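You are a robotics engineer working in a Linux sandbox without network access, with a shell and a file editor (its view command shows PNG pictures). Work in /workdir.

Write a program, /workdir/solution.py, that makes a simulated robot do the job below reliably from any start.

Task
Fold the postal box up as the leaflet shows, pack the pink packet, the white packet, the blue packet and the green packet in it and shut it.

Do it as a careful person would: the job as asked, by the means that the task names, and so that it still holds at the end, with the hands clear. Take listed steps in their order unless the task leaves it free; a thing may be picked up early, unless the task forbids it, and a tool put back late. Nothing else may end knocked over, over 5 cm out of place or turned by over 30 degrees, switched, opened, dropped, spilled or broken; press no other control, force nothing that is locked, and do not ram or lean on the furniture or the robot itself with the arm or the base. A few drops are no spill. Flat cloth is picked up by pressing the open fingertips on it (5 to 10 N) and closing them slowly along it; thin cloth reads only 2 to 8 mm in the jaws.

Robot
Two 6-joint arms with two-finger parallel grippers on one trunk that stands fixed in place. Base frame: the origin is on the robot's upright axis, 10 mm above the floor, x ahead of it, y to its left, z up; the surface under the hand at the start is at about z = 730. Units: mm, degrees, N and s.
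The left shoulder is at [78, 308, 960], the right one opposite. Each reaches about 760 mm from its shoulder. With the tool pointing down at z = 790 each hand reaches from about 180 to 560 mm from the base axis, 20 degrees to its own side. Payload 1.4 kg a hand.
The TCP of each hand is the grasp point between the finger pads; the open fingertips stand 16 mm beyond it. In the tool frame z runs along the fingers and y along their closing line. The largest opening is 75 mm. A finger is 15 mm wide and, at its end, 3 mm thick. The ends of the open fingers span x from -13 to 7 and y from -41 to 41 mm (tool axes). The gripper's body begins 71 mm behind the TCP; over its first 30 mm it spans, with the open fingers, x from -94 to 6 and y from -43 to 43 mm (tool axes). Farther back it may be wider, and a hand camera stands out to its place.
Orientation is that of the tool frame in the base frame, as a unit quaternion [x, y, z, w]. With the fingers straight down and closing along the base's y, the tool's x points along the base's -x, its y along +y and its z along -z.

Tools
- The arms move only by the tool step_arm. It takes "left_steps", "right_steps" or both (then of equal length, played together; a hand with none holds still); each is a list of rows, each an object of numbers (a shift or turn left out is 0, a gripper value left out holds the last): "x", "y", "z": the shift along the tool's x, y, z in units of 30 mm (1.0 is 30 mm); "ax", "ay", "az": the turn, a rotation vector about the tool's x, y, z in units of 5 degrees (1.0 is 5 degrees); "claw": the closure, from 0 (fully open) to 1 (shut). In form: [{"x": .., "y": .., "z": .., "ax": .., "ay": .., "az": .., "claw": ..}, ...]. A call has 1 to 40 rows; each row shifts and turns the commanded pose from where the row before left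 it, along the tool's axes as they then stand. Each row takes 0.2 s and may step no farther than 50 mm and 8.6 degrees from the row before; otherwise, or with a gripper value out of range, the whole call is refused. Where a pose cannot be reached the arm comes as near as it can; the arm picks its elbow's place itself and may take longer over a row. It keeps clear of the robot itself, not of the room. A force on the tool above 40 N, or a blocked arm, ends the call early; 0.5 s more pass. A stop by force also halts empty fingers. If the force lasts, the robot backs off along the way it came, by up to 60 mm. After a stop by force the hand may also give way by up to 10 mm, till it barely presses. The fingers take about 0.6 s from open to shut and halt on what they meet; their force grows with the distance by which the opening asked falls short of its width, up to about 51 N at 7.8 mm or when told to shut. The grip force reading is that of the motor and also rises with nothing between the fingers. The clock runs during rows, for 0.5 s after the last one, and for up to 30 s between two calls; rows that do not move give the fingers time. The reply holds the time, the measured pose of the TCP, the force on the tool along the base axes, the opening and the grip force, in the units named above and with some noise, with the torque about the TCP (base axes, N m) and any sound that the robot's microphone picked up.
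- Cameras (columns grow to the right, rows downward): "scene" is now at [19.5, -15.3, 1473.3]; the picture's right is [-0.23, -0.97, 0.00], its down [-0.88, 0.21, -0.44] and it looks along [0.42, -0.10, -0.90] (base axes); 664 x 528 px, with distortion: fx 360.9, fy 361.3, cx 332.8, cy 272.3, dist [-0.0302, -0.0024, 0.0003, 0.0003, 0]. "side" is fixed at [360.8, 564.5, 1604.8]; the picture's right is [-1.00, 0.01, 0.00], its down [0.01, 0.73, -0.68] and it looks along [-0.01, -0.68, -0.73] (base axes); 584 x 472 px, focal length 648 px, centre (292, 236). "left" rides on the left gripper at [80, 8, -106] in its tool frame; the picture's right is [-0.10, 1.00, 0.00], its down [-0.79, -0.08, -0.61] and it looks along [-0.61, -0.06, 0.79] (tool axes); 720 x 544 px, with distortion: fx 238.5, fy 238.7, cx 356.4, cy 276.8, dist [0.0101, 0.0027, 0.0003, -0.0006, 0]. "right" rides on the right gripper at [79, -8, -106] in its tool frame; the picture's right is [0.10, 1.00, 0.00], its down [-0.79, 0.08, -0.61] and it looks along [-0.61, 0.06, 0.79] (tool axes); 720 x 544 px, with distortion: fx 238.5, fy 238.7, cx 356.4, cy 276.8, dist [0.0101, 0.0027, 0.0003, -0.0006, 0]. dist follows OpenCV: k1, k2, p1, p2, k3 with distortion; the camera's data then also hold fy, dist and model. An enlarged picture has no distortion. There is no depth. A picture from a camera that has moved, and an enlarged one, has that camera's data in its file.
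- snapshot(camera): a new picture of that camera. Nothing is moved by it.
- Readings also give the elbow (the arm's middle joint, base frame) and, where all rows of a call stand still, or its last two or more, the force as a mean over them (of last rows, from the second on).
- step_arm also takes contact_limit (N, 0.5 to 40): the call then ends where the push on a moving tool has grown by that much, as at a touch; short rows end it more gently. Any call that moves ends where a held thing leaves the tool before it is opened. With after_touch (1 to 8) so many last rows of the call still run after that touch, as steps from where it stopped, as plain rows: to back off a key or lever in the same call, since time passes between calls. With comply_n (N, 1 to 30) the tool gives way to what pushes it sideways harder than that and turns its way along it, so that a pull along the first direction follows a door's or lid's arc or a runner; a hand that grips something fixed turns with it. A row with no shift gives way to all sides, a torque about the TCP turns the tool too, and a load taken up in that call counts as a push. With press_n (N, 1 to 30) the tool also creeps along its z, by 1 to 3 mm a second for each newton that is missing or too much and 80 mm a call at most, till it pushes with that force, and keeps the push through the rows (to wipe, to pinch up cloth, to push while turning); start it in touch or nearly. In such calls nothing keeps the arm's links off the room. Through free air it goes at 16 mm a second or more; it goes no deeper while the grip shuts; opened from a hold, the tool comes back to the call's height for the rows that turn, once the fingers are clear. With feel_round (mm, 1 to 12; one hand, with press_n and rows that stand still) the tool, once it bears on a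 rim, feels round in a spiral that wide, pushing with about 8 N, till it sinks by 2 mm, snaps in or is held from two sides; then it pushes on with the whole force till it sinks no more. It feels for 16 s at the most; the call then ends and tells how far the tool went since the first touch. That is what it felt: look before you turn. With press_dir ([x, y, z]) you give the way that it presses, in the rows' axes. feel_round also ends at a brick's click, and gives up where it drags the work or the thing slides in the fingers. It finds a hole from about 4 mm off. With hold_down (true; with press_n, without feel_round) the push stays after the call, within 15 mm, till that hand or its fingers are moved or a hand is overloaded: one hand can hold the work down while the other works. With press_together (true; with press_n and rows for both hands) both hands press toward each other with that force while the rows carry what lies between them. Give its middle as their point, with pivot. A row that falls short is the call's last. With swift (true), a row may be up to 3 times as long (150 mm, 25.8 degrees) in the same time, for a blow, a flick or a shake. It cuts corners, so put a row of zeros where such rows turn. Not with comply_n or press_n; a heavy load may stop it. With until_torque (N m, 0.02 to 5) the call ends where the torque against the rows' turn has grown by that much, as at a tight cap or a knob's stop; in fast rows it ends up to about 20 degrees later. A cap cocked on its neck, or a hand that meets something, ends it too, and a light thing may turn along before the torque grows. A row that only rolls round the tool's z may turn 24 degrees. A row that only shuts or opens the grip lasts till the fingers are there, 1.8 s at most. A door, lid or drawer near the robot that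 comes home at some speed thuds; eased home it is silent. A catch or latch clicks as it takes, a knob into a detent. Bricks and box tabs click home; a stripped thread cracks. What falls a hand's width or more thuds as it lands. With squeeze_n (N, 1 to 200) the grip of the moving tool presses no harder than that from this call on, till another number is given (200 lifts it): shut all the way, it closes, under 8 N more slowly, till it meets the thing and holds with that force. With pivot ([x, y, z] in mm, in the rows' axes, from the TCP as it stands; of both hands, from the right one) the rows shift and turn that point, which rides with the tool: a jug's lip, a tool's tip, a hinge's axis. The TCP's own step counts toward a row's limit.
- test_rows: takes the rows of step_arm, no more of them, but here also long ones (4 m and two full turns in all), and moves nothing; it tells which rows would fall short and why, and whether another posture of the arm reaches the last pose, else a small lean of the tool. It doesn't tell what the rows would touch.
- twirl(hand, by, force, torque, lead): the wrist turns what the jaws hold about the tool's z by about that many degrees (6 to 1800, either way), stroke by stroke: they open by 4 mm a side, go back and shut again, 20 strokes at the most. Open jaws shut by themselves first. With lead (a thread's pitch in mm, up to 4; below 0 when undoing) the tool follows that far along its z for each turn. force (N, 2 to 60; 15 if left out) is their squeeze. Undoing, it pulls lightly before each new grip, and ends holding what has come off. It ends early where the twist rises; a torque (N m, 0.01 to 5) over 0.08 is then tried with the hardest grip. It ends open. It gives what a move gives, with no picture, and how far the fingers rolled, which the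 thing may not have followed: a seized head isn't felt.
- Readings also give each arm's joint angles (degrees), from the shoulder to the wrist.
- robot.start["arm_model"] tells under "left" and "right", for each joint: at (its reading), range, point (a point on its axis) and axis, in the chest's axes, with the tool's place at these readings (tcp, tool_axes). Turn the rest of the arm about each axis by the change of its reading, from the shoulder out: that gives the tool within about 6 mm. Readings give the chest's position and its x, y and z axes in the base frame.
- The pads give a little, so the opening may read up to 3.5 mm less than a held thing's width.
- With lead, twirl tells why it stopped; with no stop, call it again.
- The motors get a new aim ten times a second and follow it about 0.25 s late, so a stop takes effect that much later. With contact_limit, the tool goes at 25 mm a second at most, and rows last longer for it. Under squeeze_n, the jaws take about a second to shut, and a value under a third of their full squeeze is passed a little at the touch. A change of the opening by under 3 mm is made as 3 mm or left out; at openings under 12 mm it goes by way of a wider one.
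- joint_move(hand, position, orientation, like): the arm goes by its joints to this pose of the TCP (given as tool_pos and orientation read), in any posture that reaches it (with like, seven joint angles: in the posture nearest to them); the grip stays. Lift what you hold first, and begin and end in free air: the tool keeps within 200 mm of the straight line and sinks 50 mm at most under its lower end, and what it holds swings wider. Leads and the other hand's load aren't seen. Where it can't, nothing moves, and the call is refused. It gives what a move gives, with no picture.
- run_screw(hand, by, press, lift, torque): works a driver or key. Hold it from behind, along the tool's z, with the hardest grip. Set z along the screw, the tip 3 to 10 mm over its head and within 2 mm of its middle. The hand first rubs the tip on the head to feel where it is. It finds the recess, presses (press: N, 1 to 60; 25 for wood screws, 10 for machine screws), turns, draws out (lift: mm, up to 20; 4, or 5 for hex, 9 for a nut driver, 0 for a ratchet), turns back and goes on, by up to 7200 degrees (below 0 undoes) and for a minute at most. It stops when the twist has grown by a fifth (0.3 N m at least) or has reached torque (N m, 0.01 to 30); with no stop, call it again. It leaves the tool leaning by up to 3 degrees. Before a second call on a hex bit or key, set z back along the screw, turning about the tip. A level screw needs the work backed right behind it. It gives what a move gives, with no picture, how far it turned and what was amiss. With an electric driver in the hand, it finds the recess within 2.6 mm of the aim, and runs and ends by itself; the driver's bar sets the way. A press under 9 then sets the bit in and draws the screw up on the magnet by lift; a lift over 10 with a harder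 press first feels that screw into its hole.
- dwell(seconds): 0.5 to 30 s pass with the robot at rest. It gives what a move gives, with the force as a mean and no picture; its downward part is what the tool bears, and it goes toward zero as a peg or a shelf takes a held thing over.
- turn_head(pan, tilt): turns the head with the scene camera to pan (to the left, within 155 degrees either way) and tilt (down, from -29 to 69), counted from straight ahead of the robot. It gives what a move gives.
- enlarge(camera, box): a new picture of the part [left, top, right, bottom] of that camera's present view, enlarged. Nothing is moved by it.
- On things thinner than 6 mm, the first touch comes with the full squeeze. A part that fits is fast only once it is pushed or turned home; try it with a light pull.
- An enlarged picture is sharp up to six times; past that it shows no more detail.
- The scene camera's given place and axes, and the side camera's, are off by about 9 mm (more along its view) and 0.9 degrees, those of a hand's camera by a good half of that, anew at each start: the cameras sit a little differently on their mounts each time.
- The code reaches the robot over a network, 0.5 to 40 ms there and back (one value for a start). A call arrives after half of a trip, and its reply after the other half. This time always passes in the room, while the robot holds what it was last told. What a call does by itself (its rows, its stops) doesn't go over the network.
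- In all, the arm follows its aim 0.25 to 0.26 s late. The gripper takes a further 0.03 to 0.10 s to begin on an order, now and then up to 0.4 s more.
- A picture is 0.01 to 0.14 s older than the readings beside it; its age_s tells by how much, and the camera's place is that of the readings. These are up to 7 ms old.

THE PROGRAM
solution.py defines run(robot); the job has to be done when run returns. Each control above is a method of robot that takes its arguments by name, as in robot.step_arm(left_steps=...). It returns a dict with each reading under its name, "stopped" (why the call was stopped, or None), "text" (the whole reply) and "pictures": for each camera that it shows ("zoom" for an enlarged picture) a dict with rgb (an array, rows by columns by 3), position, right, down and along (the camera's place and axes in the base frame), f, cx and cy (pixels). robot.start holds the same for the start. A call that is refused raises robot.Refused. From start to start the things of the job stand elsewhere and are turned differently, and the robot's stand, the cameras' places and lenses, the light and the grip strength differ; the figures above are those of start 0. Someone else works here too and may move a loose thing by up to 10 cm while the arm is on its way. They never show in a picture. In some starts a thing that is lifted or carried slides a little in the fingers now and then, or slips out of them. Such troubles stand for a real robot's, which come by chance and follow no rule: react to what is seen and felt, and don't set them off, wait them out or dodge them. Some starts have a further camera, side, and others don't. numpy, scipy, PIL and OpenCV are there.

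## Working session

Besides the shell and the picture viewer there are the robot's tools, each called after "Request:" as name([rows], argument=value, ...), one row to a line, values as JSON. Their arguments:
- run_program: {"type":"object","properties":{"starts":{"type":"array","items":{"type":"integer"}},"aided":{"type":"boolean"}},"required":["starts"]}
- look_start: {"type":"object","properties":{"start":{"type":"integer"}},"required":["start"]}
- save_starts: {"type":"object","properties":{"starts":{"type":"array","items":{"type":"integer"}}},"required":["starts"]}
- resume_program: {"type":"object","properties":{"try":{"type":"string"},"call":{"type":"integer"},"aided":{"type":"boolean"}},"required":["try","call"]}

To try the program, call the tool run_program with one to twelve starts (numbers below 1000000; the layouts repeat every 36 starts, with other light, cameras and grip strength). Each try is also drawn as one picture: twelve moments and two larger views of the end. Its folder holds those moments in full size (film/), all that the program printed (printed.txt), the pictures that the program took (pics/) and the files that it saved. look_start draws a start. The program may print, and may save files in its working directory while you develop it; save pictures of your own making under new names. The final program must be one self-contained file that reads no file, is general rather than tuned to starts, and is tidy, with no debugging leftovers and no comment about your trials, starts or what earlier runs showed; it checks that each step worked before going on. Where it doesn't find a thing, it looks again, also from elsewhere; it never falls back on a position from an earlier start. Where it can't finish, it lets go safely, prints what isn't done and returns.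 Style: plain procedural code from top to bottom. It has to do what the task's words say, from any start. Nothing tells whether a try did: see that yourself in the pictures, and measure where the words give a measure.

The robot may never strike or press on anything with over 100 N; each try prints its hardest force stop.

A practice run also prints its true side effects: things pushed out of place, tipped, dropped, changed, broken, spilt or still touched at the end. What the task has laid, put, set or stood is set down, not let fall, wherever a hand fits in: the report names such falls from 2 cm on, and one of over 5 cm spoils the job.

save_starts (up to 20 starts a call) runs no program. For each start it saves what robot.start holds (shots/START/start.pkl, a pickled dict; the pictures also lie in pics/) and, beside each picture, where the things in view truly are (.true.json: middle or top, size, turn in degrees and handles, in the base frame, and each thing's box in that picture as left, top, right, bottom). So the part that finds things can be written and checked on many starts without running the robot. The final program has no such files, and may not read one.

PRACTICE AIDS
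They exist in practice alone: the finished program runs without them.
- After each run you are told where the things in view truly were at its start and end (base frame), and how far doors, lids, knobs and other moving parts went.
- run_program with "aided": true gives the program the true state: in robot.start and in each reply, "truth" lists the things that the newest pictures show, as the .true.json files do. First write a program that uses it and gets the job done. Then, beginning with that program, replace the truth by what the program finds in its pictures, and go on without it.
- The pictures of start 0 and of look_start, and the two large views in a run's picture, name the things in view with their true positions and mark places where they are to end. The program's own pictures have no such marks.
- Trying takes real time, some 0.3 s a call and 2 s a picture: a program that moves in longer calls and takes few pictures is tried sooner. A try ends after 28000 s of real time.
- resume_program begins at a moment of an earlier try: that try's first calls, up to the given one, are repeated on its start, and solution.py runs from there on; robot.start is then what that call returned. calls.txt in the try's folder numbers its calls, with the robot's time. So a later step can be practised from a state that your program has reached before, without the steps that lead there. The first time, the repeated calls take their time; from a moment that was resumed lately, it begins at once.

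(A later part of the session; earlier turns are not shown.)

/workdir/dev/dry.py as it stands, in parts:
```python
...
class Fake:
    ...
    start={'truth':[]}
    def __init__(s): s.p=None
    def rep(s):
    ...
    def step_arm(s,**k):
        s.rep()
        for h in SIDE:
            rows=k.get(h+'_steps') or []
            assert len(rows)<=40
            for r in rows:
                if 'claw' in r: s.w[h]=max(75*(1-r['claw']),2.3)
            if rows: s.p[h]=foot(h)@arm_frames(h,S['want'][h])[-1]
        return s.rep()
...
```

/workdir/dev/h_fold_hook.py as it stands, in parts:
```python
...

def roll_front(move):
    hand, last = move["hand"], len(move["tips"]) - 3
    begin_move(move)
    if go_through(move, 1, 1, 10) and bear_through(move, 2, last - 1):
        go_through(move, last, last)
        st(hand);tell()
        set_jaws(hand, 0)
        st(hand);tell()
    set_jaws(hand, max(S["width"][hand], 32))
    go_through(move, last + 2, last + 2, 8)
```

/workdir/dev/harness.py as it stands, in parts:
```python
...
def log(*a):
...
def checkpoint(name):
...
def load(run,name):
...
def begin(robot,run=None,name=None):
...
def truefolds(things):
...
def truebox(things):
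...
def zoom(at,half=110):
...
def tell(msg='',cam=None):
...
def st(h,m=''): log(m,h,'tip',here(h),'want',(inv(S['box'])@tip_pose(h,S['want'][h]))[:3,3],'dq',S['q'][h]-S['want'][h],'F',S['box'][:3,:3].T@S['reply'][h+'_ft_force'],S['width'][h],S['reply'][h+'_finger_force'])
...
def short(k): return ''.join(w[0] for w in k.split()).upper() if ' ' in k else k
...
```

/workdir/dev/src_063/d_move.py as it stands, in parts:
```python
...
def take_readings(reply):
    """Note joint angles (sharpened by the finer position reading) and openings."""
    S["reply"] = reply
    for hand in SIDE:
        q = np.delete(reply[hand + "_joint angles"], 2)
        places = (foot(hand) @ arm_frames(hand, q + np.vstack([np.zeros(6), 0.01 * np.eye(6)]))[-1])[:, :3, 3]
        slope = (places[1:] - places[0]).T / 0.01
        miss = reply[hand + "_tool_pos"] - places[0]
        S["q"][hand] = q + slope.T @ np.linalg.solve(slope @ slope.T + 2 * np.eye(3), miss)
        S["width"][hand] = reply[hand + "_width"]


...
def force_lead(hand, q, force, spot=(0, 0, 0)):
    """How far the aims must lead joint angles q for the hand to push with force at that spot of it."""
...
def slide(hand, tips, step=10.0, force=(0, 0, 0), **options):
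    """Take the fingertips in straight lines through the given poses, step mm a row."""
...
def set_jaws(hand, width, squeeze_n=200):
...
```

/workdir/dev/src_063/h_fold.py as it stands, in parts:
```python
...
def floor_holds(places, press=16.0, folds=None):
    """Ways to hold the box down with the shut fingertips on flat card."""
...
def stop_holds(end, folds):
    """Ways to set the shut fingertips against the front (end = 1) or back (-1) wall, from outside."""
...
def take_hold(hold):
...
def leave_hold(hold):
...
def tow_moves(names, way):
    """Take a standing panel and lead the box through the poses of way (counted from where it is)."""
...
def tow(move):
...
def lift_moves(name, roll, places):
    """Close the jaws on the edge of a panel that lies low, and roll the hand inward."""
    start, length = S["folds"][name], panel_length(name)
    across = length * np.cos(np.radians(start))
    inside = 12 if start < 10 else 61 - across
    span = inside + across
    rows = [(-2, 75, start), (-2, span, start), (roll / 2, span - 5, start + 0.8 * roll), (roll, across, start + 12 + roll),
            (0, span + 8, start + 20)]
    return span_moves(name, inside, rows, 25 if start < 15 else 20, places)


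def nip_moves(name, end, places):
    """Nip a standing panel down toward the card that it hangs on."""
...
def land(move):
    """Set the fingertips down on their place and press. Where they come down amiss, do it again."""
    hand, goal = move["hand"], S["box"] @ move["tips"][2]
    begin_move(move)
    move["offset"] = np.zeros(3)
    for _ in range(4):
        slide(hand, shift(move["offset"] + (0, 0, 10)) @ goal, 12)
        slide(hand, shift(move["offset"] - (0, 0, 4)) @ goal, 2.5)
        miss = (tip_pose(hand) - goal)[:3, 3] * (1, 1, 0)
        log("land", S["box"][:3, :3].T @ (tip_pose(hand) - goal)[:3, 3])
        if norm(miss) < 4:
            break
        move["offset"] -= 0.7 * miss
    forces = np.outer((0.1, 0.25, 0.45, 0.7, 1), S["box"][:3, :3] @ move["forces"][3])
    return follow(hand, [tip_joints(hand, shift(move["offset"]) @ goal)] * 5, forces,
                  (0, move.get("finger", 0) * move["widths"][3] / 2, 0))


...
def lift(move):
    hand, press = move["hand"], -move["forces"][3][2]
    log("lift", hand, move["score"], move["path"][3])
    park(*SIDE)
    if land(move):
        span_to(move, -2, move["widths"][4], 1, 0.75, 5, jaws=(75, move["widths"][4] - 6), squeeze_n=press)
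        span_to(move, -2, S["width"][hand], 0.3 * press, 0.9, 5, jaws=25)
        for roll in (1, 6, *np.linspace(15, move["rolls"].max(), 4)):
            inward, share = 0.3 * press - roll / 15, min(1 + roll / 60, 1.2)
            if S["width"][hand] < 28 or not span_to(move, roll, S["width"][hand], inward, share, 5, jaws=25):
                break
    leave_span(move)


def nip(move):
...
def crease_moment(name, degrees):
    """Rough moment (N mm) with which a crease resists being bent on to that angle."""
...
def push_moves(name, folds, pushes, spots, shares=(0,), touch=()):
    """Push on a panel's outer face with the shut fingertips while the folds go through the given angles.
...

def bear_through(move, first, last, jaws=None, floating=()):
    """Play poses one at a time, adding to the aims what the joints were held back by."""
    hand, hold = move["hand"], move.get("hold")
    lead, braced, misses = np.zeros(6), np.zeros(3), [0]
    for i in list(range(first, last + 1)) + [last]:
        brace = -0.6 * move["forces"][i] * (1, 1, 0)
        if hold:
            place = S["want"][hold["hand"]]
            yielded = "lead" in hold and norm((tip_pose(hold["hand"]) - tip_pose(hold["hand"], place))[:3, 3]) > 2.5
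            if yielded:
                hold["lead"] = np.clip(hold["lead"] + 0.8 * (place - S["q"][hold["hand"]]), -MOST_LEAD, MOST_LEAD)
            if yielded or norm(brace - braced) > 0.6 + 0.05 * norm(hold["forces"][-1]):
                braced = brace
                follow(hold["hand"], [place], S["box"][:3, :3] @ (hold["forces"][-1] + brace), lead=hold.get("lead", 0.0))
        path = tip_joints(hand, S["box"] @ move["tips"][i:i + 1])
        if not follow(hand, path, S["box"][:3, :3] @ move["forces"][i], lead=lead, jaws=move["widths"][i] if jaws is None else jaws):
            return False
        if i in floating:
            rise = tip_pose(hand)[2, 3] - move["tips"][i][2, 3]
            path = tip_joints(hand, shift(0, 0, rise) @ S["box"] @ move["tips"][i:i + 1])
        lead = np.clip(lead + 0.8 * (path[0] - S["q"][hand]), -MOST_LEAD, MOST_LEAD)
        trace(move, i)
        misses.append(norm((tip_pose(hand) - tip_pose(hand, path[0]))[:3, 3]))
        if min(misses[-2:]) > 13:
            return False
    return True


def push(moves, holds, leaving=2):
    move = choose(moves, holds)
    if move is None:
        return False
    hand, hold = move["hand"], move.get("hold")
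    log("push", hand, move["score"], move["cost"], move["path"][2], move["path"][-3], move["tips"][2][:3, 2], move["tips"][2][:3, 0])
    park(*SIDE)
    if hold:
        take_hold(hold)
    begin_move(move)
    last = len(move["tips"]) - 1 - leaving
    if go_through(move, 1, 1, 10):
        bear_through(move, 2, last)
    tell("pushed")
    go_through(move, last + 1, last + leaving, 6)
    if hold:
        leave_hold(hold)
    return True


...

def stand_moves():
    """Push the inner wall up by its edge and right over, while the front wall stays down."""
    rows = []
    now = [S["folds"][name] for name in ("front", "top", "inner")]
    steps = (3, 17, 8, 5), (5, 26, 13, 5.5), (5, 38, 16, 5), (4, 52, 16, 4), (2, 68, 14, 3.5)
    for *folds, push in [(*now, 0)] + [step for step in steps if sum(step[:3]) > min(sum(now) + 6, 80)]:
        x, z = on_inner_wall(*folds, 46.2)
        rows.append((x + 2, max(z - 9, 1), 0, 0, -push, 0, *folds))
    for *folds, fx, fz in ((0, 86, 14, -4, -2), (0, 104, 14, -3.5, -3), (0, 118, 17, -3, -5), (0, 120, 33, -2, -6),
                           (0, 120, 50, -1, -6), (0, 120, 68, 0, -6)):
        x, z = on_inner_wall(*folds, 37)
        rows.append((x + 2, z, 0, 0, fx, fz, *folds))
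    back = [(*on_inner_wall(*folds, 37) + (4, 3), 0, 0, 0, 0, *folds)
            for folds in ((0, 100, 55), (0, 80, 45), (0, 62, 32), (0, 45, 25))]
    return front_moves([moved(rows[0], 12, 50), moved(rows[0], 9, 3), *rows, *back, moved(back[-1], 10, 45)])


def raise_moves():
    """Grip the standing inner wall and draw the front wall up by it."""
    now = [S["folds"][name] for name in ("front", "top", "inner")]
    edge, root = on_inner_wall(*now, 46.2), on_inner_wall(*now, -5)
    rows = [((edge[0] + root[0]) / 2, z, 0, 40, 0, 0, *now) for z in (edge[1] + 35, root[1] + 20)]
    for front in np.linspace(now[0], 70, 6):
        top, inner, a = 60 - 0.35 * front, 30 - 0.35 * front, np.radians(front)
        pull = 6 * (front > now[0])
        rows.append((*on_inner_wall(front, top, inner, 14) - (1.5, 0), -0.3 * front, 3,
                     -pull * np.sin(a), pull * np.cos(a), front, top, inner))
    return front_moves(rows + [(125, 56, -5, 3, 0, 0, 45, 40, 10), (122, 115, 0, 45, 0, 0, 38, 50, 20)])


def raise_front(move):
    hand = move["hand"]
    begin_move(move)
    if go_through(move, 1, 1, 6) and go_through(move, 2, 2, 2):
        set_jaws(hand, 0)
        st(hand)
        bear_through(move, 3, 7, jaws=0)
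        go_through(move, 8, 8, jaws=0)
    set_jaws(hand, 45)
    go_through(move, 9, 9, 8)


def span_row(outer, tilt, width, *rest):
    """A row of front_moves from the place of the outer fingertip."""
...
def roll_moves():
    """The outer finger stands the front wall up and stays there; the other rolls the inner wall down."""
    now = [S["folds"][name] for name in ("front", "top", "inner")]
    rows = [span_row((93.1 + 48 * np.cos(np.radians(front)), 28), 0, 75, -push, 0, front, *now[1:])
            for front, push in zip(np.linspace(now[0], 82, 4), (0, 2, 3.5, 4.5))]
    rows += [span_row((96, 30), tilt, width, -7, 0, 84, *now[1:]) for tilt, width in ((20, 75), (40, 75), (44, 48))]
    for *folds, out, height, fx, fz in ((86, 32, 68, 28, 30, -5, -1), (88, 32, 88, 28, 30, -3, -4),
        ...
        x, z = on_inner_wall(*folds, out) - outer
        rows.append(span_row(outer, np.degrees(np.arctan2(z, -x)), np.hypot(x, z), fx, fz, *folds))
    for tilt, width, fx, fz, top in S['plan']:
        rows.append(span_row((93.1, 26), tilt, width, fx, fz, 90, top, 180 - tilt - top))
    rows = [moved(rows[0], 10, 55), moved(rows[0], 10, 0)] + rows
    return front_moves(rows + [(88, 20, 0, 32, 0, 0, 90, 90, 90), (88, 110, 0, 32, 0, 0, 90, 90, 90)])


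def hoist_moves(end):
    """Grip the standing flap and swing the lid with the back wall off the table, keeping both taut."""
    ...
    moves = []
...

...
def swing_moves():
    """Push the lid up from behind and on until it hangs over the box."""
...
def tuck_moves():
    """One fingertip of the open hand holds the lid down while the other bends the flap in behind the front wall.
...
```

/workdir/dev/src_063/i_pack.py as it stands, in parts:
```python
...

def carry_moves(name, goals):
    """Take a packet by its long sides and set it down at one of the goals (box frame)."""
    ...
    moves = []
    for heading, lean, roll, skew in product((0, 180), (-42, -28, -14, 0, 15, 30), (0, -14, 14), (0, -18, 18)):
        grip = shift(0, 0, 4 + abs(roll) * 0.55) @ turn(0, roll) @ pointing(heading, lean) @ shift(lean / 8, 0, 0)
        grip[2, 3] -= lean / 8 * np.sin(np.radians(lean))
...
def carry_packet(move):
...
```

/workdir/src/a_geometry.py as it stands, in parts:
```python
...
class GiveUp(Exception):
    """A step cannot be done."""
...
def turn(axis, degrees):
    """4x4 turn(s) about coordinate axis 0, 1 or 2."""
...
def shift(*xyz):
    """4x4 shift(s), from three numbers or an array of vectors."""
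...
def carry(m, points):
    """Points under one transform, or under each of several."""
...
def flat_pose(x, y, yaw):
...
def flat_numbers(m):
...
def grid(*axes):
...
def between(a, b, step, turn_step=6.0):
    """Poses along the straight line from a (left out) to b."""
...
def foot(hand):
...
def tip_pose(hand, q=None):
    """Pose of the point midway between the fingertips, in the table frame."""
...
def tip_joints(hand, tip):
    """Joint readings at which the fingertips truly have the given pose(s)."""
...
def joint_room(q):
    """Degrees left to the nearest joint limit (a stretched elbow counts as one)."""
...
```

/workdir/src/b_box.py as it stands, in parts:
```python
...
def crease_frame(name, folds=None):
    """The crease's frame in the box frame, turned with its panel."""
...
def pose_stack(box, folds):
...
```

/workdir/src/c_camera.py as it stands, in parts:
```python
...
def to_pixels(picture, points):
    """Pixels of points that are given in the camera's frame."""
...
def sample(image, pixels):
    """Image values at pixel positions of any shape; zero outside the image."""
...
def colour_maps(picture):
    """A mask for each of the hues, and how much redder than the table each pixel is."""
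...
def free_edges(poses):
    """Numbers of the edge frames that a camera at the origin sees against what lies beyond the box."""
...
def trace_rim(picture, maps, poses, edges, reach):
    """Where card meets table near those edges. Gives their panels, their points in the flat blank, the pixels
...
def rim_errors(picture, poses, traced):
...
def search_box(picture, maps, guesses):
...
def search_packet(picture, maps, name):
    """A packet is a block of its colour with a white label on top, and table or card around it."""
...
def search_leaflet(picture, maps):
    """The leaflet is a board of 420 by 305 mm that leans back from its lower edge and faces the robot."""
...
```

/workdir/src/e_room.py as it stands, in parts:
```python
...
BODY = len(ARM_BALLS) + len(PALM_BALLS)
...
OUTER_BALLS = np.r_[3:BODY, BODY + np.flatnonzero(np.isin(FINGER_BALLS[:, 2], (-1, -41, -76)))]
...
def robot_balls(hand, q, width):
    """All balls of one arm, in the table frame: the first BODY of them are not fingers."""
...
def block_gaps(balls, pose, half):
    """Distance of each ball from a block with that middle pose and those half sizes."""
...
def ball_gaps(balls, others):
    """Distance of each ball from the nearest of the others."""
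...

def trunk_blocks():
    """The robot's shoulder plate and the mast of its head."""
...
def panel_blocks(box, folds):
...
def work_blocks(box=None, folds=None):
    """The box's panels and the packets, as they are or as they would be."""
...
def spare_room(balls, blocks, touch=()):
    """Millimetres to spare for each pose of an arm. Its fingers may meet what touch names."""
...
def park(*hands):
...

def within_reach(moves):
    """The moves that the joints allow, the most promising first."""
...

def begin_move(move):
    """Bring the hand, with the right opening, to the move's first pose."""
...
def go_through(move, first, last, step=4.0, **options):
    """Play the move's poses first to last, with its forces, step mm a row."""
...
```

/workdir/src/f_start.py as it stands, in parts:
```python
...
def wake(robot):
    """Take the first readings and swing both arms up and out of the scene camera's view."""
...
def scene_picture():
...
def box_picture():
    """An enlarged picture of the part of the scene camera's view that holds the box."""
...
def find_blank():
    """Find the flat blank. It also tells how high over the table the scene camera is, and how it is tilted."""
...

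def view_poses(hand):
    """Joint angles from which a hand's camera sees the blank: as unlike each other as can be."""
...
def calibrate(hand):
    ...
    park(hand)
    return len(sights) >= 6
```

```bash
cd /workdir && python3 - <<'E'
e=open('src/e_room.py').read()
e=e[:e.index('def within_reach')]+'''def within_reach(hand, moves, most):
    """That hand's moves which its joints allow, the most promising first."""
    own = [move for move in moves if move["hand"] == hand]
    for poses in (slice(2, 3), slice(None)):
        if not own:
            return []
        paths = tip_joints(hand, S["box"] @ np.array([move["tips"][poses] for move in own]))
        rooms = joint_room(paths).min(1)
        good = (rooms > 2) & (np.abs(np.diff(paths, axis=1)) < 100).all((1, 2))
        own = [move for move, ok in zip(own, good) if ok]
    found = [{**move, "path": path, "score": min(2 * room, 30) - move["cost"]}
             for move, path, room in zip(own, paths[good], rooms[good])]
    return sorted(found, key=lambda move: -move["score"])[:most]


def with_room(moves):
    """Those of one hand's like moves that have room, each with its millimetres to spare and the balls it sweeps."""
    if not moves:
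        return []
    hand, count = moves[0]["hand"], len(moves[0]["tips"])
    path, widths, forces = (np.concatenate([move[key] for move in moves]) for key in ("path", "widths", "forces"))
    folds = {name: np.concatenate([np.broadcast_to(move["folds"][name], count) for move in moves])
             for name in moves[0].get("folds") or ()}
    boxes = np.concatenate([move["boxes"] for move in moves]) if "boxes" in moves[0] else EYE
    aims = path + force_lead(hand, path, forces @ S["box"][:3, :3].T)
    balls, aimed = robot_balls(hand, path, widths), robot_balls(hand, aims, widths)[:, OUTER_BALLS]
    spares = np.min([spare_room(balls, work_blocks(S["box"] @ boxes, folds), moves[0]["touch"]),
                     block_gaps(aimed[:, 1:], *trunk_blocks()[0]).min(1) - 8,
                     10 * np.minimum(aims - JOINT_LOW - [0, 0, 15, 0, 5, 0], JOINT_HIGH - [0, 0, 0, 0, 5, 0] - aims).min(1),
                     np.where(forces[:, 2] < -5, read_map("table", balls[:, BODY]) - 20, 30)], 0).reshape(-1, count).min(1)
    swept = np.stack([balls[:, OUTER_BALLS], aimed], 1).reshape(len(moves), count, -1, 4)
    return [{**move, "spare": min(spare, 30), "balls": own} for move, spare, own in zip(moves, spares, swept) if spare > 0]


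def choose(moves, holds=None):
    """The best move, with the best of the holds for the other hand under "hold". None if nothing fits."""
    best = {"score": -np.inf}
    for hand in SIDE:
        own = within_reach(hand, moves, 240)
        helps = with_room(within_reach(OTHER[hand], holds, 300)) if own and holds else []
        if holds and not helps:
            continue
        costs, spares = np.reshape([(30 - hold["score"], hold["spare"]) for hold in helps], (-1, 2)).T
        held = np.array([hold["balls"][-1] for hold in helps])
        ceiling = (spares - costs).max() if holds else 30
        while own and own[0]["score"] + ceiling > best["score"] + 3:
            for move in with_room(own[:20]):
                scores = move["score"] + (np.minimum(move["spare"], spares) - costs if holds else np.r_[move["spare"]])
                hopeful = np.flatnonzero(scores > best["score"])
                if holds and len(hopeful):
                    gaps = ball_gaps(held[hopeful, 4::3], move["balls"][1::3, 4:len(OUTER_BALLS)]).min(1) - 15
                    hopeful = hopeful[(gaps > 0) & (move["score"] + gaps - costs[hopeful] > best["score"])]
                    gaps = ball_gaps(held[hopeful], move["balls"]).min(1) - 15
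                    scores[hopeful] = np.minimum(scores[hopeful], move["score"] + gaps - costs[hopeful])
                    hopeful = hopeful[gaps > 0]
                if len(hopeful):
                    i = hopeful[scores[hopeful].argmax()]
                    best = {**move, "score": scores[i], "hold": helps[i] if holds else None}
            own = own[20:]
    return best if "hand" in best else None


'''+e[e.index('def begin_move'):]
e=e.replace('''def trunk_blocks():''','''MAP = grid(np.arange(-200, 1000, 10), np.arange(-900, 900, 10), [0]).reshape(120, 180, 3)


def read_map(name, points):
    """How far points lie within the table's edge ("table"), or from what else stands on it ("clear")."""
    cells = np.clip(np.rint((points[..., :2] - MAP[0, 0, :2]) / 10).astype(int), 0, (119, 179))
    return S[name][cells[..., 0], cells[..., 1]]


def trunk_blocks():''')
open('src/e_room.py','w').write(e)
f=open('src/f_start.py').read()
f=f.replace('''def view_poses(hand):''','''def map_table(picture, maps):
    """Find the leaflet, the table's edge, and whatever else is in the way on the table."""
    leaflet, _ = search_leaflet(picture, maps)
    S["obstacles"] = [(leaflet @ turn(0, 60) @ shift(0, 152, -60), (210, 152, 60))]
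    cells, view = MAP.reshape(-1, 3), inv(S["scene"])
    green = ndimage.binary_opening(sample(maps["table"], to_pixels(picture, carry(view, MAP))) > 0.5)
    # The line of sight to each cell, as a string of balls.
    sights = np.insert(cells + (S["scene"][:3, 3] - cells) * np.r_[0, 0.02, 0.1:0.8:0.05][:, None, None], 3, 18, -1)
    work = np.any([block_gaps(sights[:2], *block).min(0) < 0 for block in work_blocks().values()], 0).reshape(green.shape)
    hidden = np.any([ball_gaps(sights[2:], robot_balls(hand, S["q"][hand], 75)[:BODY + 8]).min(0) < 15 for hand in SIDE]
                    + [block_gaps(sights, *trunk_blocks()[0]).min(0) < 0], 0).reshape(green.shape)
    parts, _ = ndimage.label(green | work)
    free = parts == np.bincount(parts[work]).argmax()
    table = cv2.fillConvexPoly(np.zeros(free.shape, np.uint8), cv2.convexHull(cv2.findNonZero(np.uint8(free))), 1) > 0
    S["table"] = 10 * (ndimage.distance_transform_edt(table) - ndimage.distance_transform_edt(~table))
    things = (S["table"] > 25) & ~(green | work | hidden)
    things |= (block_gaps(sights[0], leaflet @ shift(0, 97, 0), (192, 79, 1)) < 0).reshape(free.shape)
    S["clear"] = 10 * ndimage.distance_transform_edt(~things)


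def view_poses(hand):''')
open('src/f_start.py','w').write(f)
E
cat > dev/steps.py <<'E'
def steplist():
    F=S['folds']=dict.fromkeys(CREASES,0.)
    for n in ('right side','left side'):
        yield 'lift '+n,lift_moves(n,44,(0,-35,35)),None
        F[n]=45;yield 'nip '+n,nip_moves(n,146,(0,-35,35)),None
        F[n]=80
    for n in ('left front ear','right front ear','left back ear','right back ear'):
        a=np.linspace(0,160,10)
        yield n,push_moves(n,{n:a},crease_moment(n,a)/36,[(0,36)],(0,.5)),floor_holds([(x,y) for x in (-170,-50,50,120) for y in (-40,40)],12)
        F[n]=84
    yield 'lift inner',lift_moves('inner',44,(0,-25,25)),None
    F['inner']=64;F['top']=10
    H=floor_holds([(x,y) for x in (-55,-25) for y in (-40,0,40)],20)
    yield 'raise',raise_moves(),H
    F.update(front=38,top=30);S['plan']=((35,24,-4,-5,40),(25,15,-3,-22,70),(0,10,0,-20,90),(-12,10,0,-20,90))
    yield 'roll',roll_moves(),H
    F.update({'front':90,'top':78,'inner':102,'left side':89,'right side':89});F.update({k:90 for k in F if 'front ear' in k})
    for n in ('right wing','left wing','flap'):
        yield 'lift '+n,lift_moves(n,44,(0,-25,25)),None
        F[n]=45;yield 'nip '+n,nip_moves(n,172,(0,-25,25)),None
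        F[n]=57 if n=='flap' else 90
    yield 'hoist',hoist_moves(42),floor_holds([(x,y) for x in (0,30) for y in (-30,0,30)],14)
    F['back']=13
    f={'back':np.r_[np.linspace(13,90,8),90],'lid':np.r_[0,[8]*7,15]}
    yield 'up',push_moves('lid',f,np.r_[0,[1.5]*8],[(0,155),(-40,155),(40,155)],(0,.3),('flap',)),floor_holds([(x,y) for x in (20,45) for y in (-30,0,30)],14,{'back':90,'lid':18})
    F['back']=27
    yield 'swing',swing_moves(),stop_holds(1,{'back':90,'lid':62})
    F.update(back=90,lid=62)
    yield 'tuck',tuck_moves(),stop_holds(-1,{'back':90,'lid':70})
E
cat > dev/t_map.py <<'E'
exec(open('/workdir/dev/harness.py').read());exec(open('/workdir/dev/steps.py').read())
S.update(table_z=740.,cal=dict.fromkeys(SIDE,CAL_MEAN),packets={},obstacles=[],table=np.full((120,180),99.))
R={}
for i,(n,M,H) in enumerate(steplist()):
    if i%2!=int(sys.argv[1]): continue
    t=time.time();r=[]
    for p in grid((35,55,75,95),(370,430,490),(70,0,-70,-140)):
        S['box']=flat_pose(p[1],p[2],p[0]);m=choose(M,H);r.append(max(m['score'],0) if m else -1)
    r=np.array(r).reshape(4,3,4)
    print(f'{i:02d} {n:16s}',' | '.join(' '.join(''.join('.' if v<0 else str(int(v/10)) for v in row) for row in h) for h in r),f'{(time.time()-t)/48:.2f}',flush=True)
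E
export OMP_NUM_THREADS=1 OPENBLAS_NUM_THREADS=1; (python3 dev/t_map.py 0 > /tmp/m0 & python3 dev/t_map.py 1 > /tmp/m1; wait); sort /tmp/m0 /tmp/m1
```

```text
00 lift right side  2455 4555 5555 | 3555 5555 5555 | 3333 5555 5555 | 1122 4555 3300 0.02
01 nip right side   4555 5555 5555 | 4555 5555 5555 | 4555 5555 5555 | 4444 5555 55.2 0.04
02 lift left side   5555 5555 5555 | 5555 5555 5555 | 5555 4555 ...2 | 5555 5204 .... 0.01
03 nip left side    5555 5555 5555 | 5555 5555 5555 | 5555 5555 ..35 | 5555 5555 .... 0.03
04 left front ear   .232 ...1 .... | 3322 .... .... | 4433 332. .... | 4444 3333 3310 0.21
05 right front ear  4444 4443 4333 | 4444 4444 4443 | 4444 4444 4444 | 2111 4333 4433 0.61
06 left back ear    4332 4444 4444 | 4444 4444 4443 | 4444 4444 4443 | 4444 2220 1212 0.36
07 right back ear   .... 0010 3333 | .... 1111 3333 | 0000 4443 4433 | 4444 4444 4434 0.62
08 lift inner       5554 543. .... | 5555 5554 5431 | 5553 5554 553. | 4423 5545 5435 0.01
09 raise            5220 332. 3... | 3221 2322 232. | 3111 3322 233. | 3311 4220 333. 0.36
10 roll             1111 .... .... | 2222 2222 110. | 2212 1111 1101 | 4401 3221 311. 0.33
11 lift right wing  .... .... .123 | .... .... 4444 | .... 4444 5544 | 3444 3334 .... 0.03
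12 nip right wing   .... .... 3334 | .... 2222 5555 | .... 5555 5555 | 5555 4445 .... 0.05
13 lift left wing   .... 3333 5555 | 2322 5555 5555 | 5555 5555 5555 | 5555 ..35 .... 0.03
14 nip left wing    .... 2222 5555 | 2222 5555 5555 | 5555 5555 5555 | 5555 5555 .... 0.05
15 lift flap        .... .... .... | .... .... 2444 | 3333 5555 5555 | 5555 5555 5555 0.03
16 nip flap         .... .... .... | .... ..22 4555 | 3333 5555 5555 | 5555 5555 5555 0.06
17 hoist            .... .... .... | ...0 2200 4444 | 3334 4444 4444 | 4444 4444 4443 0.34
18 up               .... .... .... | .... 0000 1110 | 1110 1110 2111 | 1000 100. 100. 0.30
19 swing            .... .... ..0. | 0011 2323 3333 | 4444 4443 4443 | 4332 3332 4332 0.26
20 tuck             5544 5544 4432 | 5554 5554 5541 | 5555 5554 554. | 5554 5553 554. 0.27
```

```bash
cd /workdir && cat >> src/f_start.py <<'E'


# ---------------------------------------------------------------- keeping track of the work

def fit_box(picture, maps, reaches):
    """Refine the box's place, and a little its folds, by its outline against the table.
    Gives the share of that outline which agrees."""
    names, known = list(CREASES), np.array(list(S["folds"].values()))
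    view = inv(S["scene"]) @ S["box"]

    def poses(x):
        return pose_stack(view @ flat_pose(*x[:3]), dict(zip(names, known + x[3:])))

    x, edges = np.zeros(3 + len(names)), free_edges(pose_stack(view, S["folds"]))
    trust = np.r_[0.02, 0.02, 0.05, np.where(known > 3, 0.25, 3)]
    for reach in reaches:
        traced = trace_rim(picture, maps, poses(x), edges, reach)
        x = least_squares(lambda x: np.r_[np.arcsinh(rim_errors(picture, poses(x), traced) * 8 / reach), x * trust],
                          x, loss="soft_l1", max_nfev=6).x
    S["box"] = S["box"] @ flat_pose(*x[:3])
    return np.sum(np.abs(rim_errors(picture, poses(x), traced)) < 1.5) / len(edges)


def look(*moved):
    """Park the arms, and measure where the box stands and how far the named creases are folded."""
    park(*SIDE)
    picture = box_picture()
    true_look(picture, moved)
    maps = colour_maps(picture)
    S["box"], agreement = search_box(picture, maps, flat_numbers(S["box"]) + grid((-20, 0, 20), (-20, 0, 20), (-6, 0, 6)))
    share = fit_box(picture, maps, (14, 8, 5, 4))
    after_look(agreement, share)


def look_at_packets():
    park(*SIDE)
    picture = scene_picture()
    maps = colour_maps(picture)
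    for name in PACKETS:
        pose, agreement = search_packet(picture, maps, name)
        if agreement > 0.58:
            S["packets"][name] = pose
        else:
            log("packet unseen", name, agreement * 100)
E
cat > src/j_arrange.py <<'E'
# ---------------------------------------------------------------- making room

# Both arms reach round a box that stands about here, midway between them and across the way they face.
HANDY = np.array([430.0, 10.0, 78.0])


def outline_at(boxes):
    """Points along the edges of the box's panels, for each of those box poses."""
    return carry(np.reshape(boxes, (-1, 4, 4)), (pose_stack(EYE, S["folds"])[EDGE_PANEL] @ EDGES)[::5, :3, 3])


def standing_room(boxes):
    """Millimetres that the box has to spare at each pose: from other things, the robot and the table's edge."""
    points = outline_at(boxes)
    gaps = np.minimum(read_map("clear", points) - 18, np.where(points[..., 2] > 25, points[..., 0] - 175, 99))
    return np.minimum(gaps.min(1), read_map("table", carry(boxes, [(0, 0, 0), (-70, 0, 0)])).min(1) - 65)


def way_to(goal):
    return np.array([S["box"]] + between(S["box"], goal, 25, 5))


def packets_in_way(goal):
    """The packets that the box would meet on its way to goal, or that would leave the fingers no room there."""
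    points = outline_at(way_to(goal))[..., :2]
    gaps = {name: norm(points - pose[:2, 3], axis=-1) for name, pose in S["packets"].items() if not is_packed(name)}
    return [name for name, gap in gaps.items() if gap.min() < 52 or gap[-1].min() < 75]


def best_place(plan):
    """The box pose at which plan() rates best once the packets are out of the way, and that rating."""
    here, packets = S["box"], S["packets"]
    places = HANDY + grid(np.arange(-100, 161, 20), np.arange(-200, 161, 20), np.arange(-48, 25, 6))
    places = np.vstack([flat_numbers(here), places[standing_room(flat_pose(*places.T)) > 0]])
    boxes, scaled = flat_pose(*places.T), places * (1, 0.6, 3)
    corners = read_map("table", carry(boxes, grid((-90, 90), (-105, 105), [0]))).min(1)
    costs = 0.15 * np.maximum(10 - corners, 0) + 0.04 * norm(scaled - HANDY * (1, 0.6, 3), axis=1)
    ratings, untried = {}, np.full(len(places), 200.0)
    while len(ratings) < 36 and untried.max() > 0:
        best = max(ratings, key=ratings.get, default=0)
        pull = 4 * costs if len(ratings) < 22 or ratings[best] < -50 else norm(scaled - scaled[best], axis=1) * 0.8
        i = np.where(untried > 0, untried - pull, -np.inf).argmax() if ratings else 0
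        room = standing_room(way_to(boxes[i]))
        untried[i] = 0
        if room.min() >= min(room[0], 0):
            untried = np.minimum(untried, norm(scaled - scaled[i], axis=1))
            cost = costs[i] + 2 * len(packets_in_way(boxes[i])) + 4 * (i > 0)
            S["box"], S["packets"] = boxes[i], {}
            move = plan()
            S["box"], S["packets"] = here, packets
            ratings[i] = move["score"] - cost if move else -99
            if ratings[i] > 36:
                break
    best = max(ratings, key=ratings.get)
    log("place", places[best], ratings[best], len(ratings), "overhang", -corners[best])
    return boxes[best], ratings[best] + costs[0]


def set_aside(name, goal):
    """Put a packet down where the box can go to goal, and be worked on, without meeting it."""
    spots = MAP[(S["table"] > 55) & (S["clear"] > 58) & (MAP[..., 0] > 250)]
    others = [pose[:3, 3] for other, pose in S["packets"].items() if other != name]
    way = way_to(goal)
    swept, handy = (cdist(spots, np.vstack([outline_at(boxes).reshape(-1, 3) * (1, 1, 0),
                                            *carry(boxes, grid(np.arange(-300, 100, 50), (-40, 40), [0]))])).min(1)
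                    for boxes in (way, np.array([goal, flat_pose(*HANDY)])))
    free = (swept > 58) & (cdist(spots, outline_at(goal)[0] * (1, 1, 0)).min(1) > 80) & (cdist(spots, others).min(1) > 92)
    moves = []
    for hand in SIDE:
        out = spots - foot(hand)[:3, 3] * (1, 1, 0)
        costs = np.where(free, np.interp(norm(out, axis=1), (200, 300, 540, 660, 700), (40, 0, 0, 25, 99))
                         + np.interp(handy, (50, 160), (25, 0)), np.inf)
        for _ in range(5):
            i = costs.argmin()
            if costs[i] < 90:
                place = inv(S["box"]) @ flat_pose(*spots[i, :2], np.degrees(np.arctan2(out[i, 1], out[i, 0])))
                moves += [{**move, "cost": move["cost"] + costs[i]} for move in carry_moves(name, [place]) if move["hand"] == hand]
            costs[norm(spots - spots[i], axis=1) < 60] = np.inf
    move = choose(moves)
    log("aside", name, flat_numbers(S["packets"][name]), move and (move["hand"], flat_numbers(S["box"] @ move["goal"]), round(move["score"])))
    if move:
        carry_packet(move)
        look_at_packets()
    return bool(move)


def move_box(goal):
    """Clear the way and tow the box to goal by one of its standing walls, if need be in stages."""
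    for _ in range(10):
        look_at_packets()
        if not any(set_aside(name, goal) for name in packets_in_way(goal)):
            break
    walls = [name for name in ("left side", "right side", "front") if S["folds"][name] > 70]
    for _ in range(4):
        way = inv(S["box"]) @ way_to(goal)
        if norm(flat_numbers(way[-1]) * (1, 1, 3)) < 12:
            break
        move = next(filter(None, (choose(tow_moves(walls, way[1:int(share * len(way)) + 2])) for share in (1, 0.6, 0.3))), None)
        log("tow", flat_numbers(S["box"]), move and (move["hand"], flat_numbers(S["box"] @ move["boxes"][-1]), round(move["score"])), packets_in_way(goal))
        if move:
            tow(move)
            look()


def arrange(plan, fair=25):
    """The move that plan() chooses. Where it finds none that rates fair, the box is first given a better place."""
    move = plan()
    for _ in range(3):
        if move and move["score"] > fair:
            break
        goal, rating = best_place(plan)
        if rating < (move["score"] + 4 if move else -50):
            break
        move_box(goal)
        move, fair = plan(), min(fair, rating - 10)
    if not move:
        raise GiveUp("the arms find no room for the next step")
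    return move
E
python3 - <<'E'
h=open('/workdir/src/h_fold.py').read()
h=h.replace('''def push(moves, holds, leaving=2):
    move = choose(moves, holds)
    if move is None:
        return False
    hand, hold = move["hand"], move.get("hold")
    log("push", hand, move["score"], move["cost"], move["path"][2], move["path"][-3], move["tips"][2][:3, 2], move["tips"][2][:3, 0])
    park(*SIDE)
    if hold:
        take_hold(hold)
    begin_move(move)
    last = len(move["tips"]) - 1 - leaving
    if go_through(move, 1, 1, 10):
        bear_through(move, 2, last)
    tell("pushed")
    go_through(move, last + 1, last + leaving, 6)
    if hold:
        leave_hold(hold)
    return True
''','''def push(move):
    log("push", move["hand"], move["score"])
    take_hold(move["hold"])
    begin_move(move)
    last = len(move["tips"]) - 3
    done = go_through(move, 1, 1, 10) and bear_through(move, 2, last)
    go_through(move, last + 1, last + 2, 6)
    leave_hold(move["hold"])
    return done
''')
h=h[:h.index('def stand_moves')]+h[h.index('def raise_moves'):]
h=h.replace(', move["path"][3])',')')
open('/workdir/src/h_fold.py','w').write(h)
p=open('/workdir/src/i_pack.py').read()
p=p.replace('''def carry_moves''','''def is_packed(name):
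    return (np.abs((inv(S["box"]) @ S["packets"][name])[:2, 3]) < (85, 100)).all()


def carry_moves''').replace("(-42, -28, -14, 0, 15, 30), (0, -14, 14)","(-42, -28, -14, 0, 15, 28, 38), (0, -14, 14)").replace("4 + abs(roll) * 0.55","4 + abs(roll) * 0.55 + 4 * (lean > 30)").replace("    st(hand)\n","")
open('/workdir/src/i_pack.py','w').write(p)
d=open('/workdir/dev/harness.py').read()
d+='''
def gather(names):
    # true folds and box, from enlargements aimed at the panels
    got={};box=truebox(S['robot'].truth or []);got.update(truefolds(S['robot'].truth or []))
    for n in list(names)+['floor']*(box is None):
        if n in got: continue
        for half in (22,50):
            try: t=zoom(panel_blocks(S['box'],S['folds'])[n][0][:3,3],half)['truth']
            except Exception as e: continue
            got.update(truefolds(t));box=box or truebox(t)
            if n in got or n=='floor' and box: break
    return got,box and S.get('T',EYE)@flat_pose(*box[0][:2],box[1])
def true_look(picture,moved):
    if S['robot'].start.get('truth') is None: S['tl']=({},None,moved);return
    got,box=gather(moved);S['tl']=(got,box,moved)
    with open('looks.pkl','ab') as f: pickle.dump(dict(n=S['robot'].n,picture=picture,moved=moved,scene=S['scene'],box=S['box'],folds=dict(S['folds']),packets=dict(S['packets']),true=got,truebox=box),f)
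    if S.get('cheat',1): S['folds'].update({k:v for k,v in got.items() if k in moved or abs(v-S['folds'][k])>3})
def after_look(agreement,share):
    got,box,moved=S.pop('tl')
    log('look',flat_numbers(S['box']).round(),'err',box is not None and flat_numbers(inv(box)@S['box']),f'{agreement:.2f} {share:.2f}',' '.join(f"{short(k)} {S['folds'][k]:.0f}/{got.get(k,np.nan):.0f}" for k in CREASES if k in moved or abs(got.get(k,np.nan)-S['folds'][k])>4))
'''
open('/workdir/dev/harness.py','w').write(d)
E
cat > src/k_job.py <<'E'
# ---------------------------------------------------------------- the job, step by step

def springs_back_to(bent):
    """About where a crease comes to rest after it was bent that far."""
    return max(0.6 * (bent - 13), 0)


def survey(robot):
    wake(robot)
    find_blank()
    if robot.start.get("truth") is not None: S["T"] = S["box"] @ inv(gather([])[1])
    look_at_packets()
    map_table(S["scene_picture"], colour_maps(S["scene_picture"]))
    for hand in SIDE:
        calibrate(hand)


def fold_up(name, wanted):
    """With one hand, lift a panel off the table and over-bend it until it stays at the wanted angle."""
    for _ in range(8):
        now = S["folds"][name]
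        if now > wanted - 4:
            return
        if now < 31:
            moves = lift_moves(name, 44, (0, -25, 25))
            move = arrange(lambda: choose(moves))
            lift(move)
        else:
            moves = nip_moves(name, min(wanted / 0.6 + 16, 172), (0, -25, 25))
            move = arrange(lambda: choose(moves))
            nip(move)
        S["folds"][name] = springs_back_to(move["folds"][name].max())
        look(name)
    raise GiveUp(f"the {name} does not stay up")


def fold_ear(name):
    for _ in range(4):
        if S["folds"][name] > 72:
            return
        angles = np.linspace(S["folds"][name], 160, 10)
        up = np.sign(crease_frame(name)[2, 0])
        moves = push_moves(name, {name: angles}, crease_moment(name, angles) / 36, [(2 * up, 36), (10 * up, 36)], (0, 0.5))
        holds = floor_holds(grid((-170, -50, 50, 120), (-40, 40)), 12)
        push(arrange(lambda: choose(moves, holds)))
        S["folds"][name] = springs_back_to(155)
        look(name, PANELS[name][0])
    raise GiveUp(f"the {name} does not stay in")
E
sed -i '/log("cal", hand/d; /^        miss = (S\["box"\] @ inv(view)/d' src/f_start.py; sed -i 's/^    return len(sights) >= 6/    log("cal", hand, len(sights), locals().get("rms", 0) * 100)\n&/' src/f_start.py
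cat > solution.py <<'E'
exec(open('/workdir/dev/harness.py').read())
def run(robot):
    robot=begin(robot);survey(robot);checkpoint('cal')
    for n in ('right side','left side'): fold_up(n,80)
    checkpoint('sides')
    for n in ('left front ear','right front ear','left back ear','right back ear'): fold_ear(n)
    checkpoint('ears')
E
python3 - <<'E'
d=open('/workdir/dev/dry.py').read()
d=d.replace("t=time.time()\n","""def look(*a): park(*SIDE)
def look_at_packets(): park(*SIDE)
def calibrate(h): return True
def gather(n): return {},None
def survey(robot):
    run,start=eval(os.environ.get('FROM','65,24'));load((run,start),'cal')
    map_table(S['scene_picture'],colour_maps(S['scene_picture']))
t=time.time()
""",1).replace("if 'claw' in r: s.w[h]=max(75*(1-r['claw']),2.3)","if 'squeeze_n' in k: s.sq=k['squeeze_n']\n                if 'claw' in r: s.w[h]=max(75*(1-r['claw']),42 if s.sq==6 else 2.3)").replace("s.p=None","s.p=None;s.sq=200")
open('/workdir/dev/dry.py','w').write(d)
E
python3 dev/dry.py 3000
```

```text
[0] CHECKPOINT cal
[0] place [ 450. -130.   30.] 41.0 2 overhang -136.0
[0] aside pink [487.1  20.6  13. ] ('left', array([550. , 140. , -18.1]), 28)
[10] aside white [514.9 -52.6  39.8] ('right', array([ 650., -300.,    0.]), 29)
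[20] aside blue [ 515.1 -245.7  105.5] ('right', array([ 700. , -380. ,   -7.1]), 14)
[30] aside green [ 570.3 -173.3  120.5] ('right', array([ 720. , -240. ,    5.2]), -19)
[40] tow [ 250.1 -166.5   29.6] None []
[40] tow [ 250.1 -166.5   29.6] None []
[40] tow [ 250.1 -166.5   29.6] None []
[40] tow [ 250.1 -166.5   29.6] None []
[40] place [ 450. -130.   30.] 49.0 2 overhang -136.0
[40] tow [ 250.1 -166.5   29.6] None []
[40] tow [ 250.1 -166.5   29.6] None []
[40] tow [ 250.1 -166.5   29.6] None []
[40] tow [ 250.1 -166.5   29.6] None []
[40] place [ 450. -130.   30.] 49.0 2 overhang -136.0
[40] tow [ 250.1 -166.5   29.6] None []
[40] tow [ 250.1 -166.5   29.6] None []
[40] tow [ 250.1 -166.5   29.6] None []
[40] tow [ 250.1 -166.5   29.6] None []
 dry time 2.3Traceback (most recent call last):
  File "/workdir/dev/dry.py", line 36, in <module>
    try: run(Fake())
         ~~~^^^^^^^^
  File "<string>", line 4, in run
  File "/workdir/src/k_job.py", line 26, in fold_up
    move = arrange(lambda: choose(moves))
  File "/workdir/src/j_arrange.py", line 117, in arrange
    raise GiveUp("the arms find no room for the next step")
GiveUp: the arms find no room for the next step
```

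```bash
cd /workdir && python3 - <<'E'
h=open('/workdir/src/h_fold.py').read()
h=h.replace('''    inside = 12 if start < 10 else 61 - across
''','''    # The inner wall is held at its very crease, or the narrow strip behind it would bend first.
    inside = 61 - across if start > 10 else 0.5 if name == "inner" else 12
''')
h=h.replace('''        if norm(miss) < 4:
''','''        if norm(miss) < 4 and (abs(miss @ goal[:3, 1]) < 1.3 or "inner" not in move["folds"]):
''')
h=h.replace('''    for tilt, width, fx, fz, top in S['plan']:
        rows.append(span_row((93.1, 26), tilt, width, fx, fz, 90, top, 180 - tilt - top))
''','''    for tilt, width, fx, fz, top, inner in ((35, 24, -4, -5, 41, 98), (35, 21, -3, -12, 45, 102), (30, 18, -2, -16, 52, 103),
                                            (22, 14, -1, -18, 58, 107), (12, 11, 0, -18, 64, 110), (2, 10, 0, -18, 70, 110),
                                            (-5, 10, 0, -18, 76, 104), (-11, 10, 0, -18, 82, 98), (-17, 10, 0, -18, 88, 92)):
        rows.append(span_row((93.1, 28), tilt, width, fx, fz, 90, top, inner))
''')
h=h.replace('''def hoist_moves''','''def roll_front(move):
    hand, last = move["hand"], len(move["tips"]) - 3
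    log("roll", hand, move["score"])
    take_hold(move["hold"])
    begin_move(move)
    S["clicks"] = 0
    if go_through(move, 1, 1, 10):
        jaws = np.where(move["widths"] < 15, 0, move["widths"])
        bear_through(move, 2, last, jaws, floating=range(12, last + 1), until=lambda: S["clicks"] > 1)
    slide(hand, tip_pose(hand))
    set_jaws(hand, max(S["width"][hand], 32))
    slide(hand, S["box"] @ move["tips"][-1], 8)
    leave_hold(move["hold"])


def hoist_moves''')
h=h.replace("def bear_through(move, first, last, jaws=None, floating=()):","def bear_through(move, first, last, jaws=None, floating=(), until=bool):")
h=h.replace('''    lead, braced, misses = np.zeros(6), np.zeros(3), [0]
''','''    lead, braced, misses = np.zeros(6), np.zeros(3), [0]
    jaws = np.broadcast_to(move["widths"] if jaws is None else jaws, len(move["tips"]))
    aims = S["aim"]
''')
h=h.replace('''            if yielded or norm(brace - braced) > 0.6 + 0.05 * norm(hold["forces"][-1]):
                braced = brace
''','''            if yielded or aims is not S["aim"] or norm(brace - braced) > 0.6 + 0.05 * norm(hold["forces"][-1]):
                braced, aims = brace, S["aim"]
''')
h=h.replace('jaws=move["widths"][i] if jaws is None else jaws):','jaws=jaws[i]):')
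h=h.replace('''        if min(misses[-2:]) > 13:
            return False
''','''        if min(misses[-2:]) > 13 or until():
            return until()
''')
h=h.replace('''def raise_front(move):
    hand = move["hand"]
''','''def raise_front(move):
    hand = move["hand"]
    log("raise", hand, move["score"])
    take_hold(move["hold"])
''').replace('''        st(hand)
''','').replace('''    go_through(move, 9, 9, 8)
''','''    go_through(move, 9, 9, 8)
    leave_hold(move["hold"])
''')
open('/workdir/src/h_fold.py','w').write(h)
d=open('/workdir/src/d_move.py').read()
d=d.replace('''    S["reply"] = reply
''','''    S["reply"] = reply
    S["clicks"] = S.get("clicks", 0) + reply["text"].count("click")
''')
open('/workdir/src/d_move.py','w').write(d)
E
cat >> src/k_job.py <<'E'


def fold_sides():
    """The side that is easier to reach comes first; the box can then be towed by it."""
    ratings = {name: (choose(lift_moves(name, 44, (0, -25, 25))) or {"score": -99})["score"] for name in ("right side", "left side")}
    for name in sorted(ratings, key=ratings.get, reverse=True):
        fold_up(name, 80)


def fold_front():
    holds = floor_holds(grid((-55, -25), (-40, 0, 40)), 20)
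    fold_up("inner", 62)
    checkpoint("inner")
    for _ in range(S.get("tries", 6)):
        if S["folds"]["front"] < 25:
            moves = raise_moves()
            raise_front(arrange(lambda: choose(moves, holds), 15))
            S["folds"].update(front=38, top=28)
        else:
            checkpoint("raised")
            moves = roll_moves()
            roll_front(arrange(lambda: choose(moves, holds), 12))
            S["folds"].update(LOCKED if S["clicks"] else {"front": 50, "top": 35, "inner": 63})
        look("front", "top", "inner")
        if S["folds"]["front"] > 82:
            return
    raise GiveUp("the front wall's tabs do not lock")
E
sed -i 's/^def springs_back_to/LOCKED = {"front": 90, "top": 78, "inner": 102, "left side": 89, "right side": 89, "left front ear": 90, "right front ear": 90}\n\n\n&/; s/^        look(name)$/        look(name, *["top"] * (name == "inner"))/' src/k_job.py
cat > solution.py <<'E'
exec(open('/workdir/dev/harness.py').read())
def run(robot):
    robot=begin(robot)
    try:
        survey(robot);checkpoint('cal')
        fold_sides();checkpoint('sides')
        for n in ('left front ear','right front ear','left back ear','right back ear'): fold_ear(n)
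        checkpoint('ears');S['trace']=1;S['tries']=2;S['watch']=('top',)
        fold_front();checkpoint('front')
    except GiveUp as e: log('GIVEUP',e)
E
python3 dev/dry.py 30000 | grep -v -e '| F' -e land | cut -c1-130
```

```text
[0] CHECKPOINT cal
[0] lift right 54.3
[11] lift right 54.3
[22] nip right 42.9
[41] nip right 42.2
[60] nip right 51.1
[79] place [ 450. -130.   30.] 41.0 2 overhang -136.0
[79] aside pink [487.1  20.6  13. ] ('right', array([ 610. , -280. ,    2.1]), 36)
[89] aside white [514.9 -52.6  39.8] ('left', array([550. , 140. , -18.1]), 15)
[99] aside blue [ 515.1 -245.7  105.5] ('right', array([ 670. , -350. ,   -4.7]), 12)
[109] aside green [ 570.3 -173.3  120.5] ('right', array([ 700. , -260. ,    3.6]), -1)
[119] tow [ 250.1 -166.5   29.6] ('right', array([ 450., -130.,   30.]), 60) []
[128] lift right 59.8
[139] lift right 59.8
[150] nip right 59.8
[169] nip right 59.8
[188] nip right 59.8
[207] CHECKPOINT sides
[207] push right 32.3
[231] push left 40.0
[255] push right 42.9
[279] push left 37.1
[303] CHECKPOINT ears
[303] place [ 330. -150.   48.] 23.5 36 overhang -72.1
[303] tow [ 450. -130.   30.] ('right', array([ 330., -150.,   48.]), 60) []
[311] lift left 34.1
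[322] lift left 50.6
[333] nip left 54.8
[352] CHECKPOINT inner
[352] place [ 390. -110.   42.] 17.6 36 overhang -76.2
[352] tow [ 330. -150.   48.] ('right', array([ 390., -110.,   42.]), 60) []
[359] raise left 27.1
[384] CHECKPOINT raised
[384] roll left 18.7
[423] GIVEUP the front wall's tabs do not lock
 dry time 26.3
```

Request:
run_program(starts=[25], aided=true)

```text
start 25: the program ran to its end; ended at 1048 s after 623 calls; force stops 1, the hardest at 40 N; side effects: none; picture: runs/066_start25/film.png
truly, at the start (base frame, mm): postal box middle [399.0, -1.0, 736.0], turned 151.0 degrees; packet middle [579.0, 335.0, 748.0], turned -2.0 degrees; postal box inside top [398.0, -2.0, 738.0], turned 151.0 degrees; packet middle [517.0, 255.0, 744.0], turned 3.0 degrees; packet middle [587.0, 162.0, 745.0], turned -153.0 degrees; packet middle [694.0, 255.0, 749.0], turned -61.0 degrees; postal box back wall middle [344.0, -103.0, 736.0], turned to -0.0 degrees (shut 90.0, open 0.0); postal box right back ear middle [229.0, -40.0, 736.0], turned to 0.0 degrees (shut 90.0, open 0.0); postal box lid middle [291.0, -200.0, 736.0], turned to 0.0 degrees (shut 90.0, open 0.0); postal box right side middle [284.0, 61.0, 736.0], turned to 0.0 degrees (shut 90.0, open 0.0); postal box right lid wing middle [183.0, -145.0, 736.0], turned to 0.0 degrees (shut 90.0, open 0.0); postal box left back ear middle [459.0, -164.0, 736.0], turned to 0.0 degrees (shut 90.0, open 0.0); postal box left side middle [514.0, -63.0, 736.0], turned to 0.0 degrees (shut 90.0, open 0.0); postal box right front ear middle [340.0, 165.0, 736.0], turned to -0.0 degrees (shut 90.0, open 0.0); postal box left lid wing middle [395.0, -260.0, 736.0], turned to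 0.0 degrees (shut 90.0, open 0.0); postal box front wall middle [454.0, 101.0, 736.0], turned to -0.0 degrees (shut 90.0, open 0.0)
truly, at the end (base frame, mm): postal box middle [414.0, -68.0, 736.0], turned 143.0 degrees; packet middle [579.0, 335.0, 748.0], turned -2.0 degrees; postal box inside top [413.0, -70.0, 738.0], turned 143.0 degrees; packet middle [484.0, 355.0, 744.0], turned 9.0 degrees; packet middle [538.0, 434.0, 745.0], turned -161.0 degrees; packet middle [694.0, 255.0, 749.0], turned -61.0 degrees; plywood divider middle [93.0, -647.0, 793.0], turned -127.0 degrees; postal box lid flap middle [213.0, -333.0, 736.0], turned to 0.0 degrees (shut 90.0, open 0.0); plywood divider middle [71.0, -677.0, 793.0], turned -127.0 degrees; postal box left lid wing middle [371.0, -324.0, 736.0], turned to 0.1 degrees (shut 90.0, open 0.0); plywood divider middle [48.0, -708.0, 793.0], turned -127.0 degrees; postal box lid middle [277.0, -249.0, 736.0], turned to -0.0 degrees (shut 90.0, open 0.0); plywood divider middle [25.0, -738.0, 793.0], turned -127.0 degrees; divider holder middle [48.0, -708.0, 747.0], turned -127.0 degrees
truly, parts that move: postal box back wall turns from 90 (shut) to 0 (open) degrees: -0 at the start, -0 to 0.1 on the way, 0 at the end; postal box right back ear turns from 90 (shut) to 0 (open) degrees: 0 at the start, 0 to 0 on the way, 0 at the end; postal box lid turns from 90 (shut) to 0 (open) degrees: 0 at the start, -0.1 to 0 on the way, -0 at the end; postal box right side turns from 90 (shut) to 0 (open) degrees: 0 at the start, 0 to 44.1 on the way, 16.2 at the end; postal box right lid wing turns from 90 (shut) to 0 (open) degrees: 0 at the start, 0 to 0.3 on the way, 0.3 at the end; postal box left back ear turns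 from 90 (shut) to 0 (open) degrees: 0 at the start, 0 to 0 on the way, -0 at the end; postal box left side turns from 90 (shut) to 0 (open) degrees: 0 at the start, 0 to 92.8 on the way, 37.5 at the end; postal box right front ear turns from 90 (shut) to 0 (open) degrees: -0 at the start, -0 to -0 on the way, 0 at the end
```

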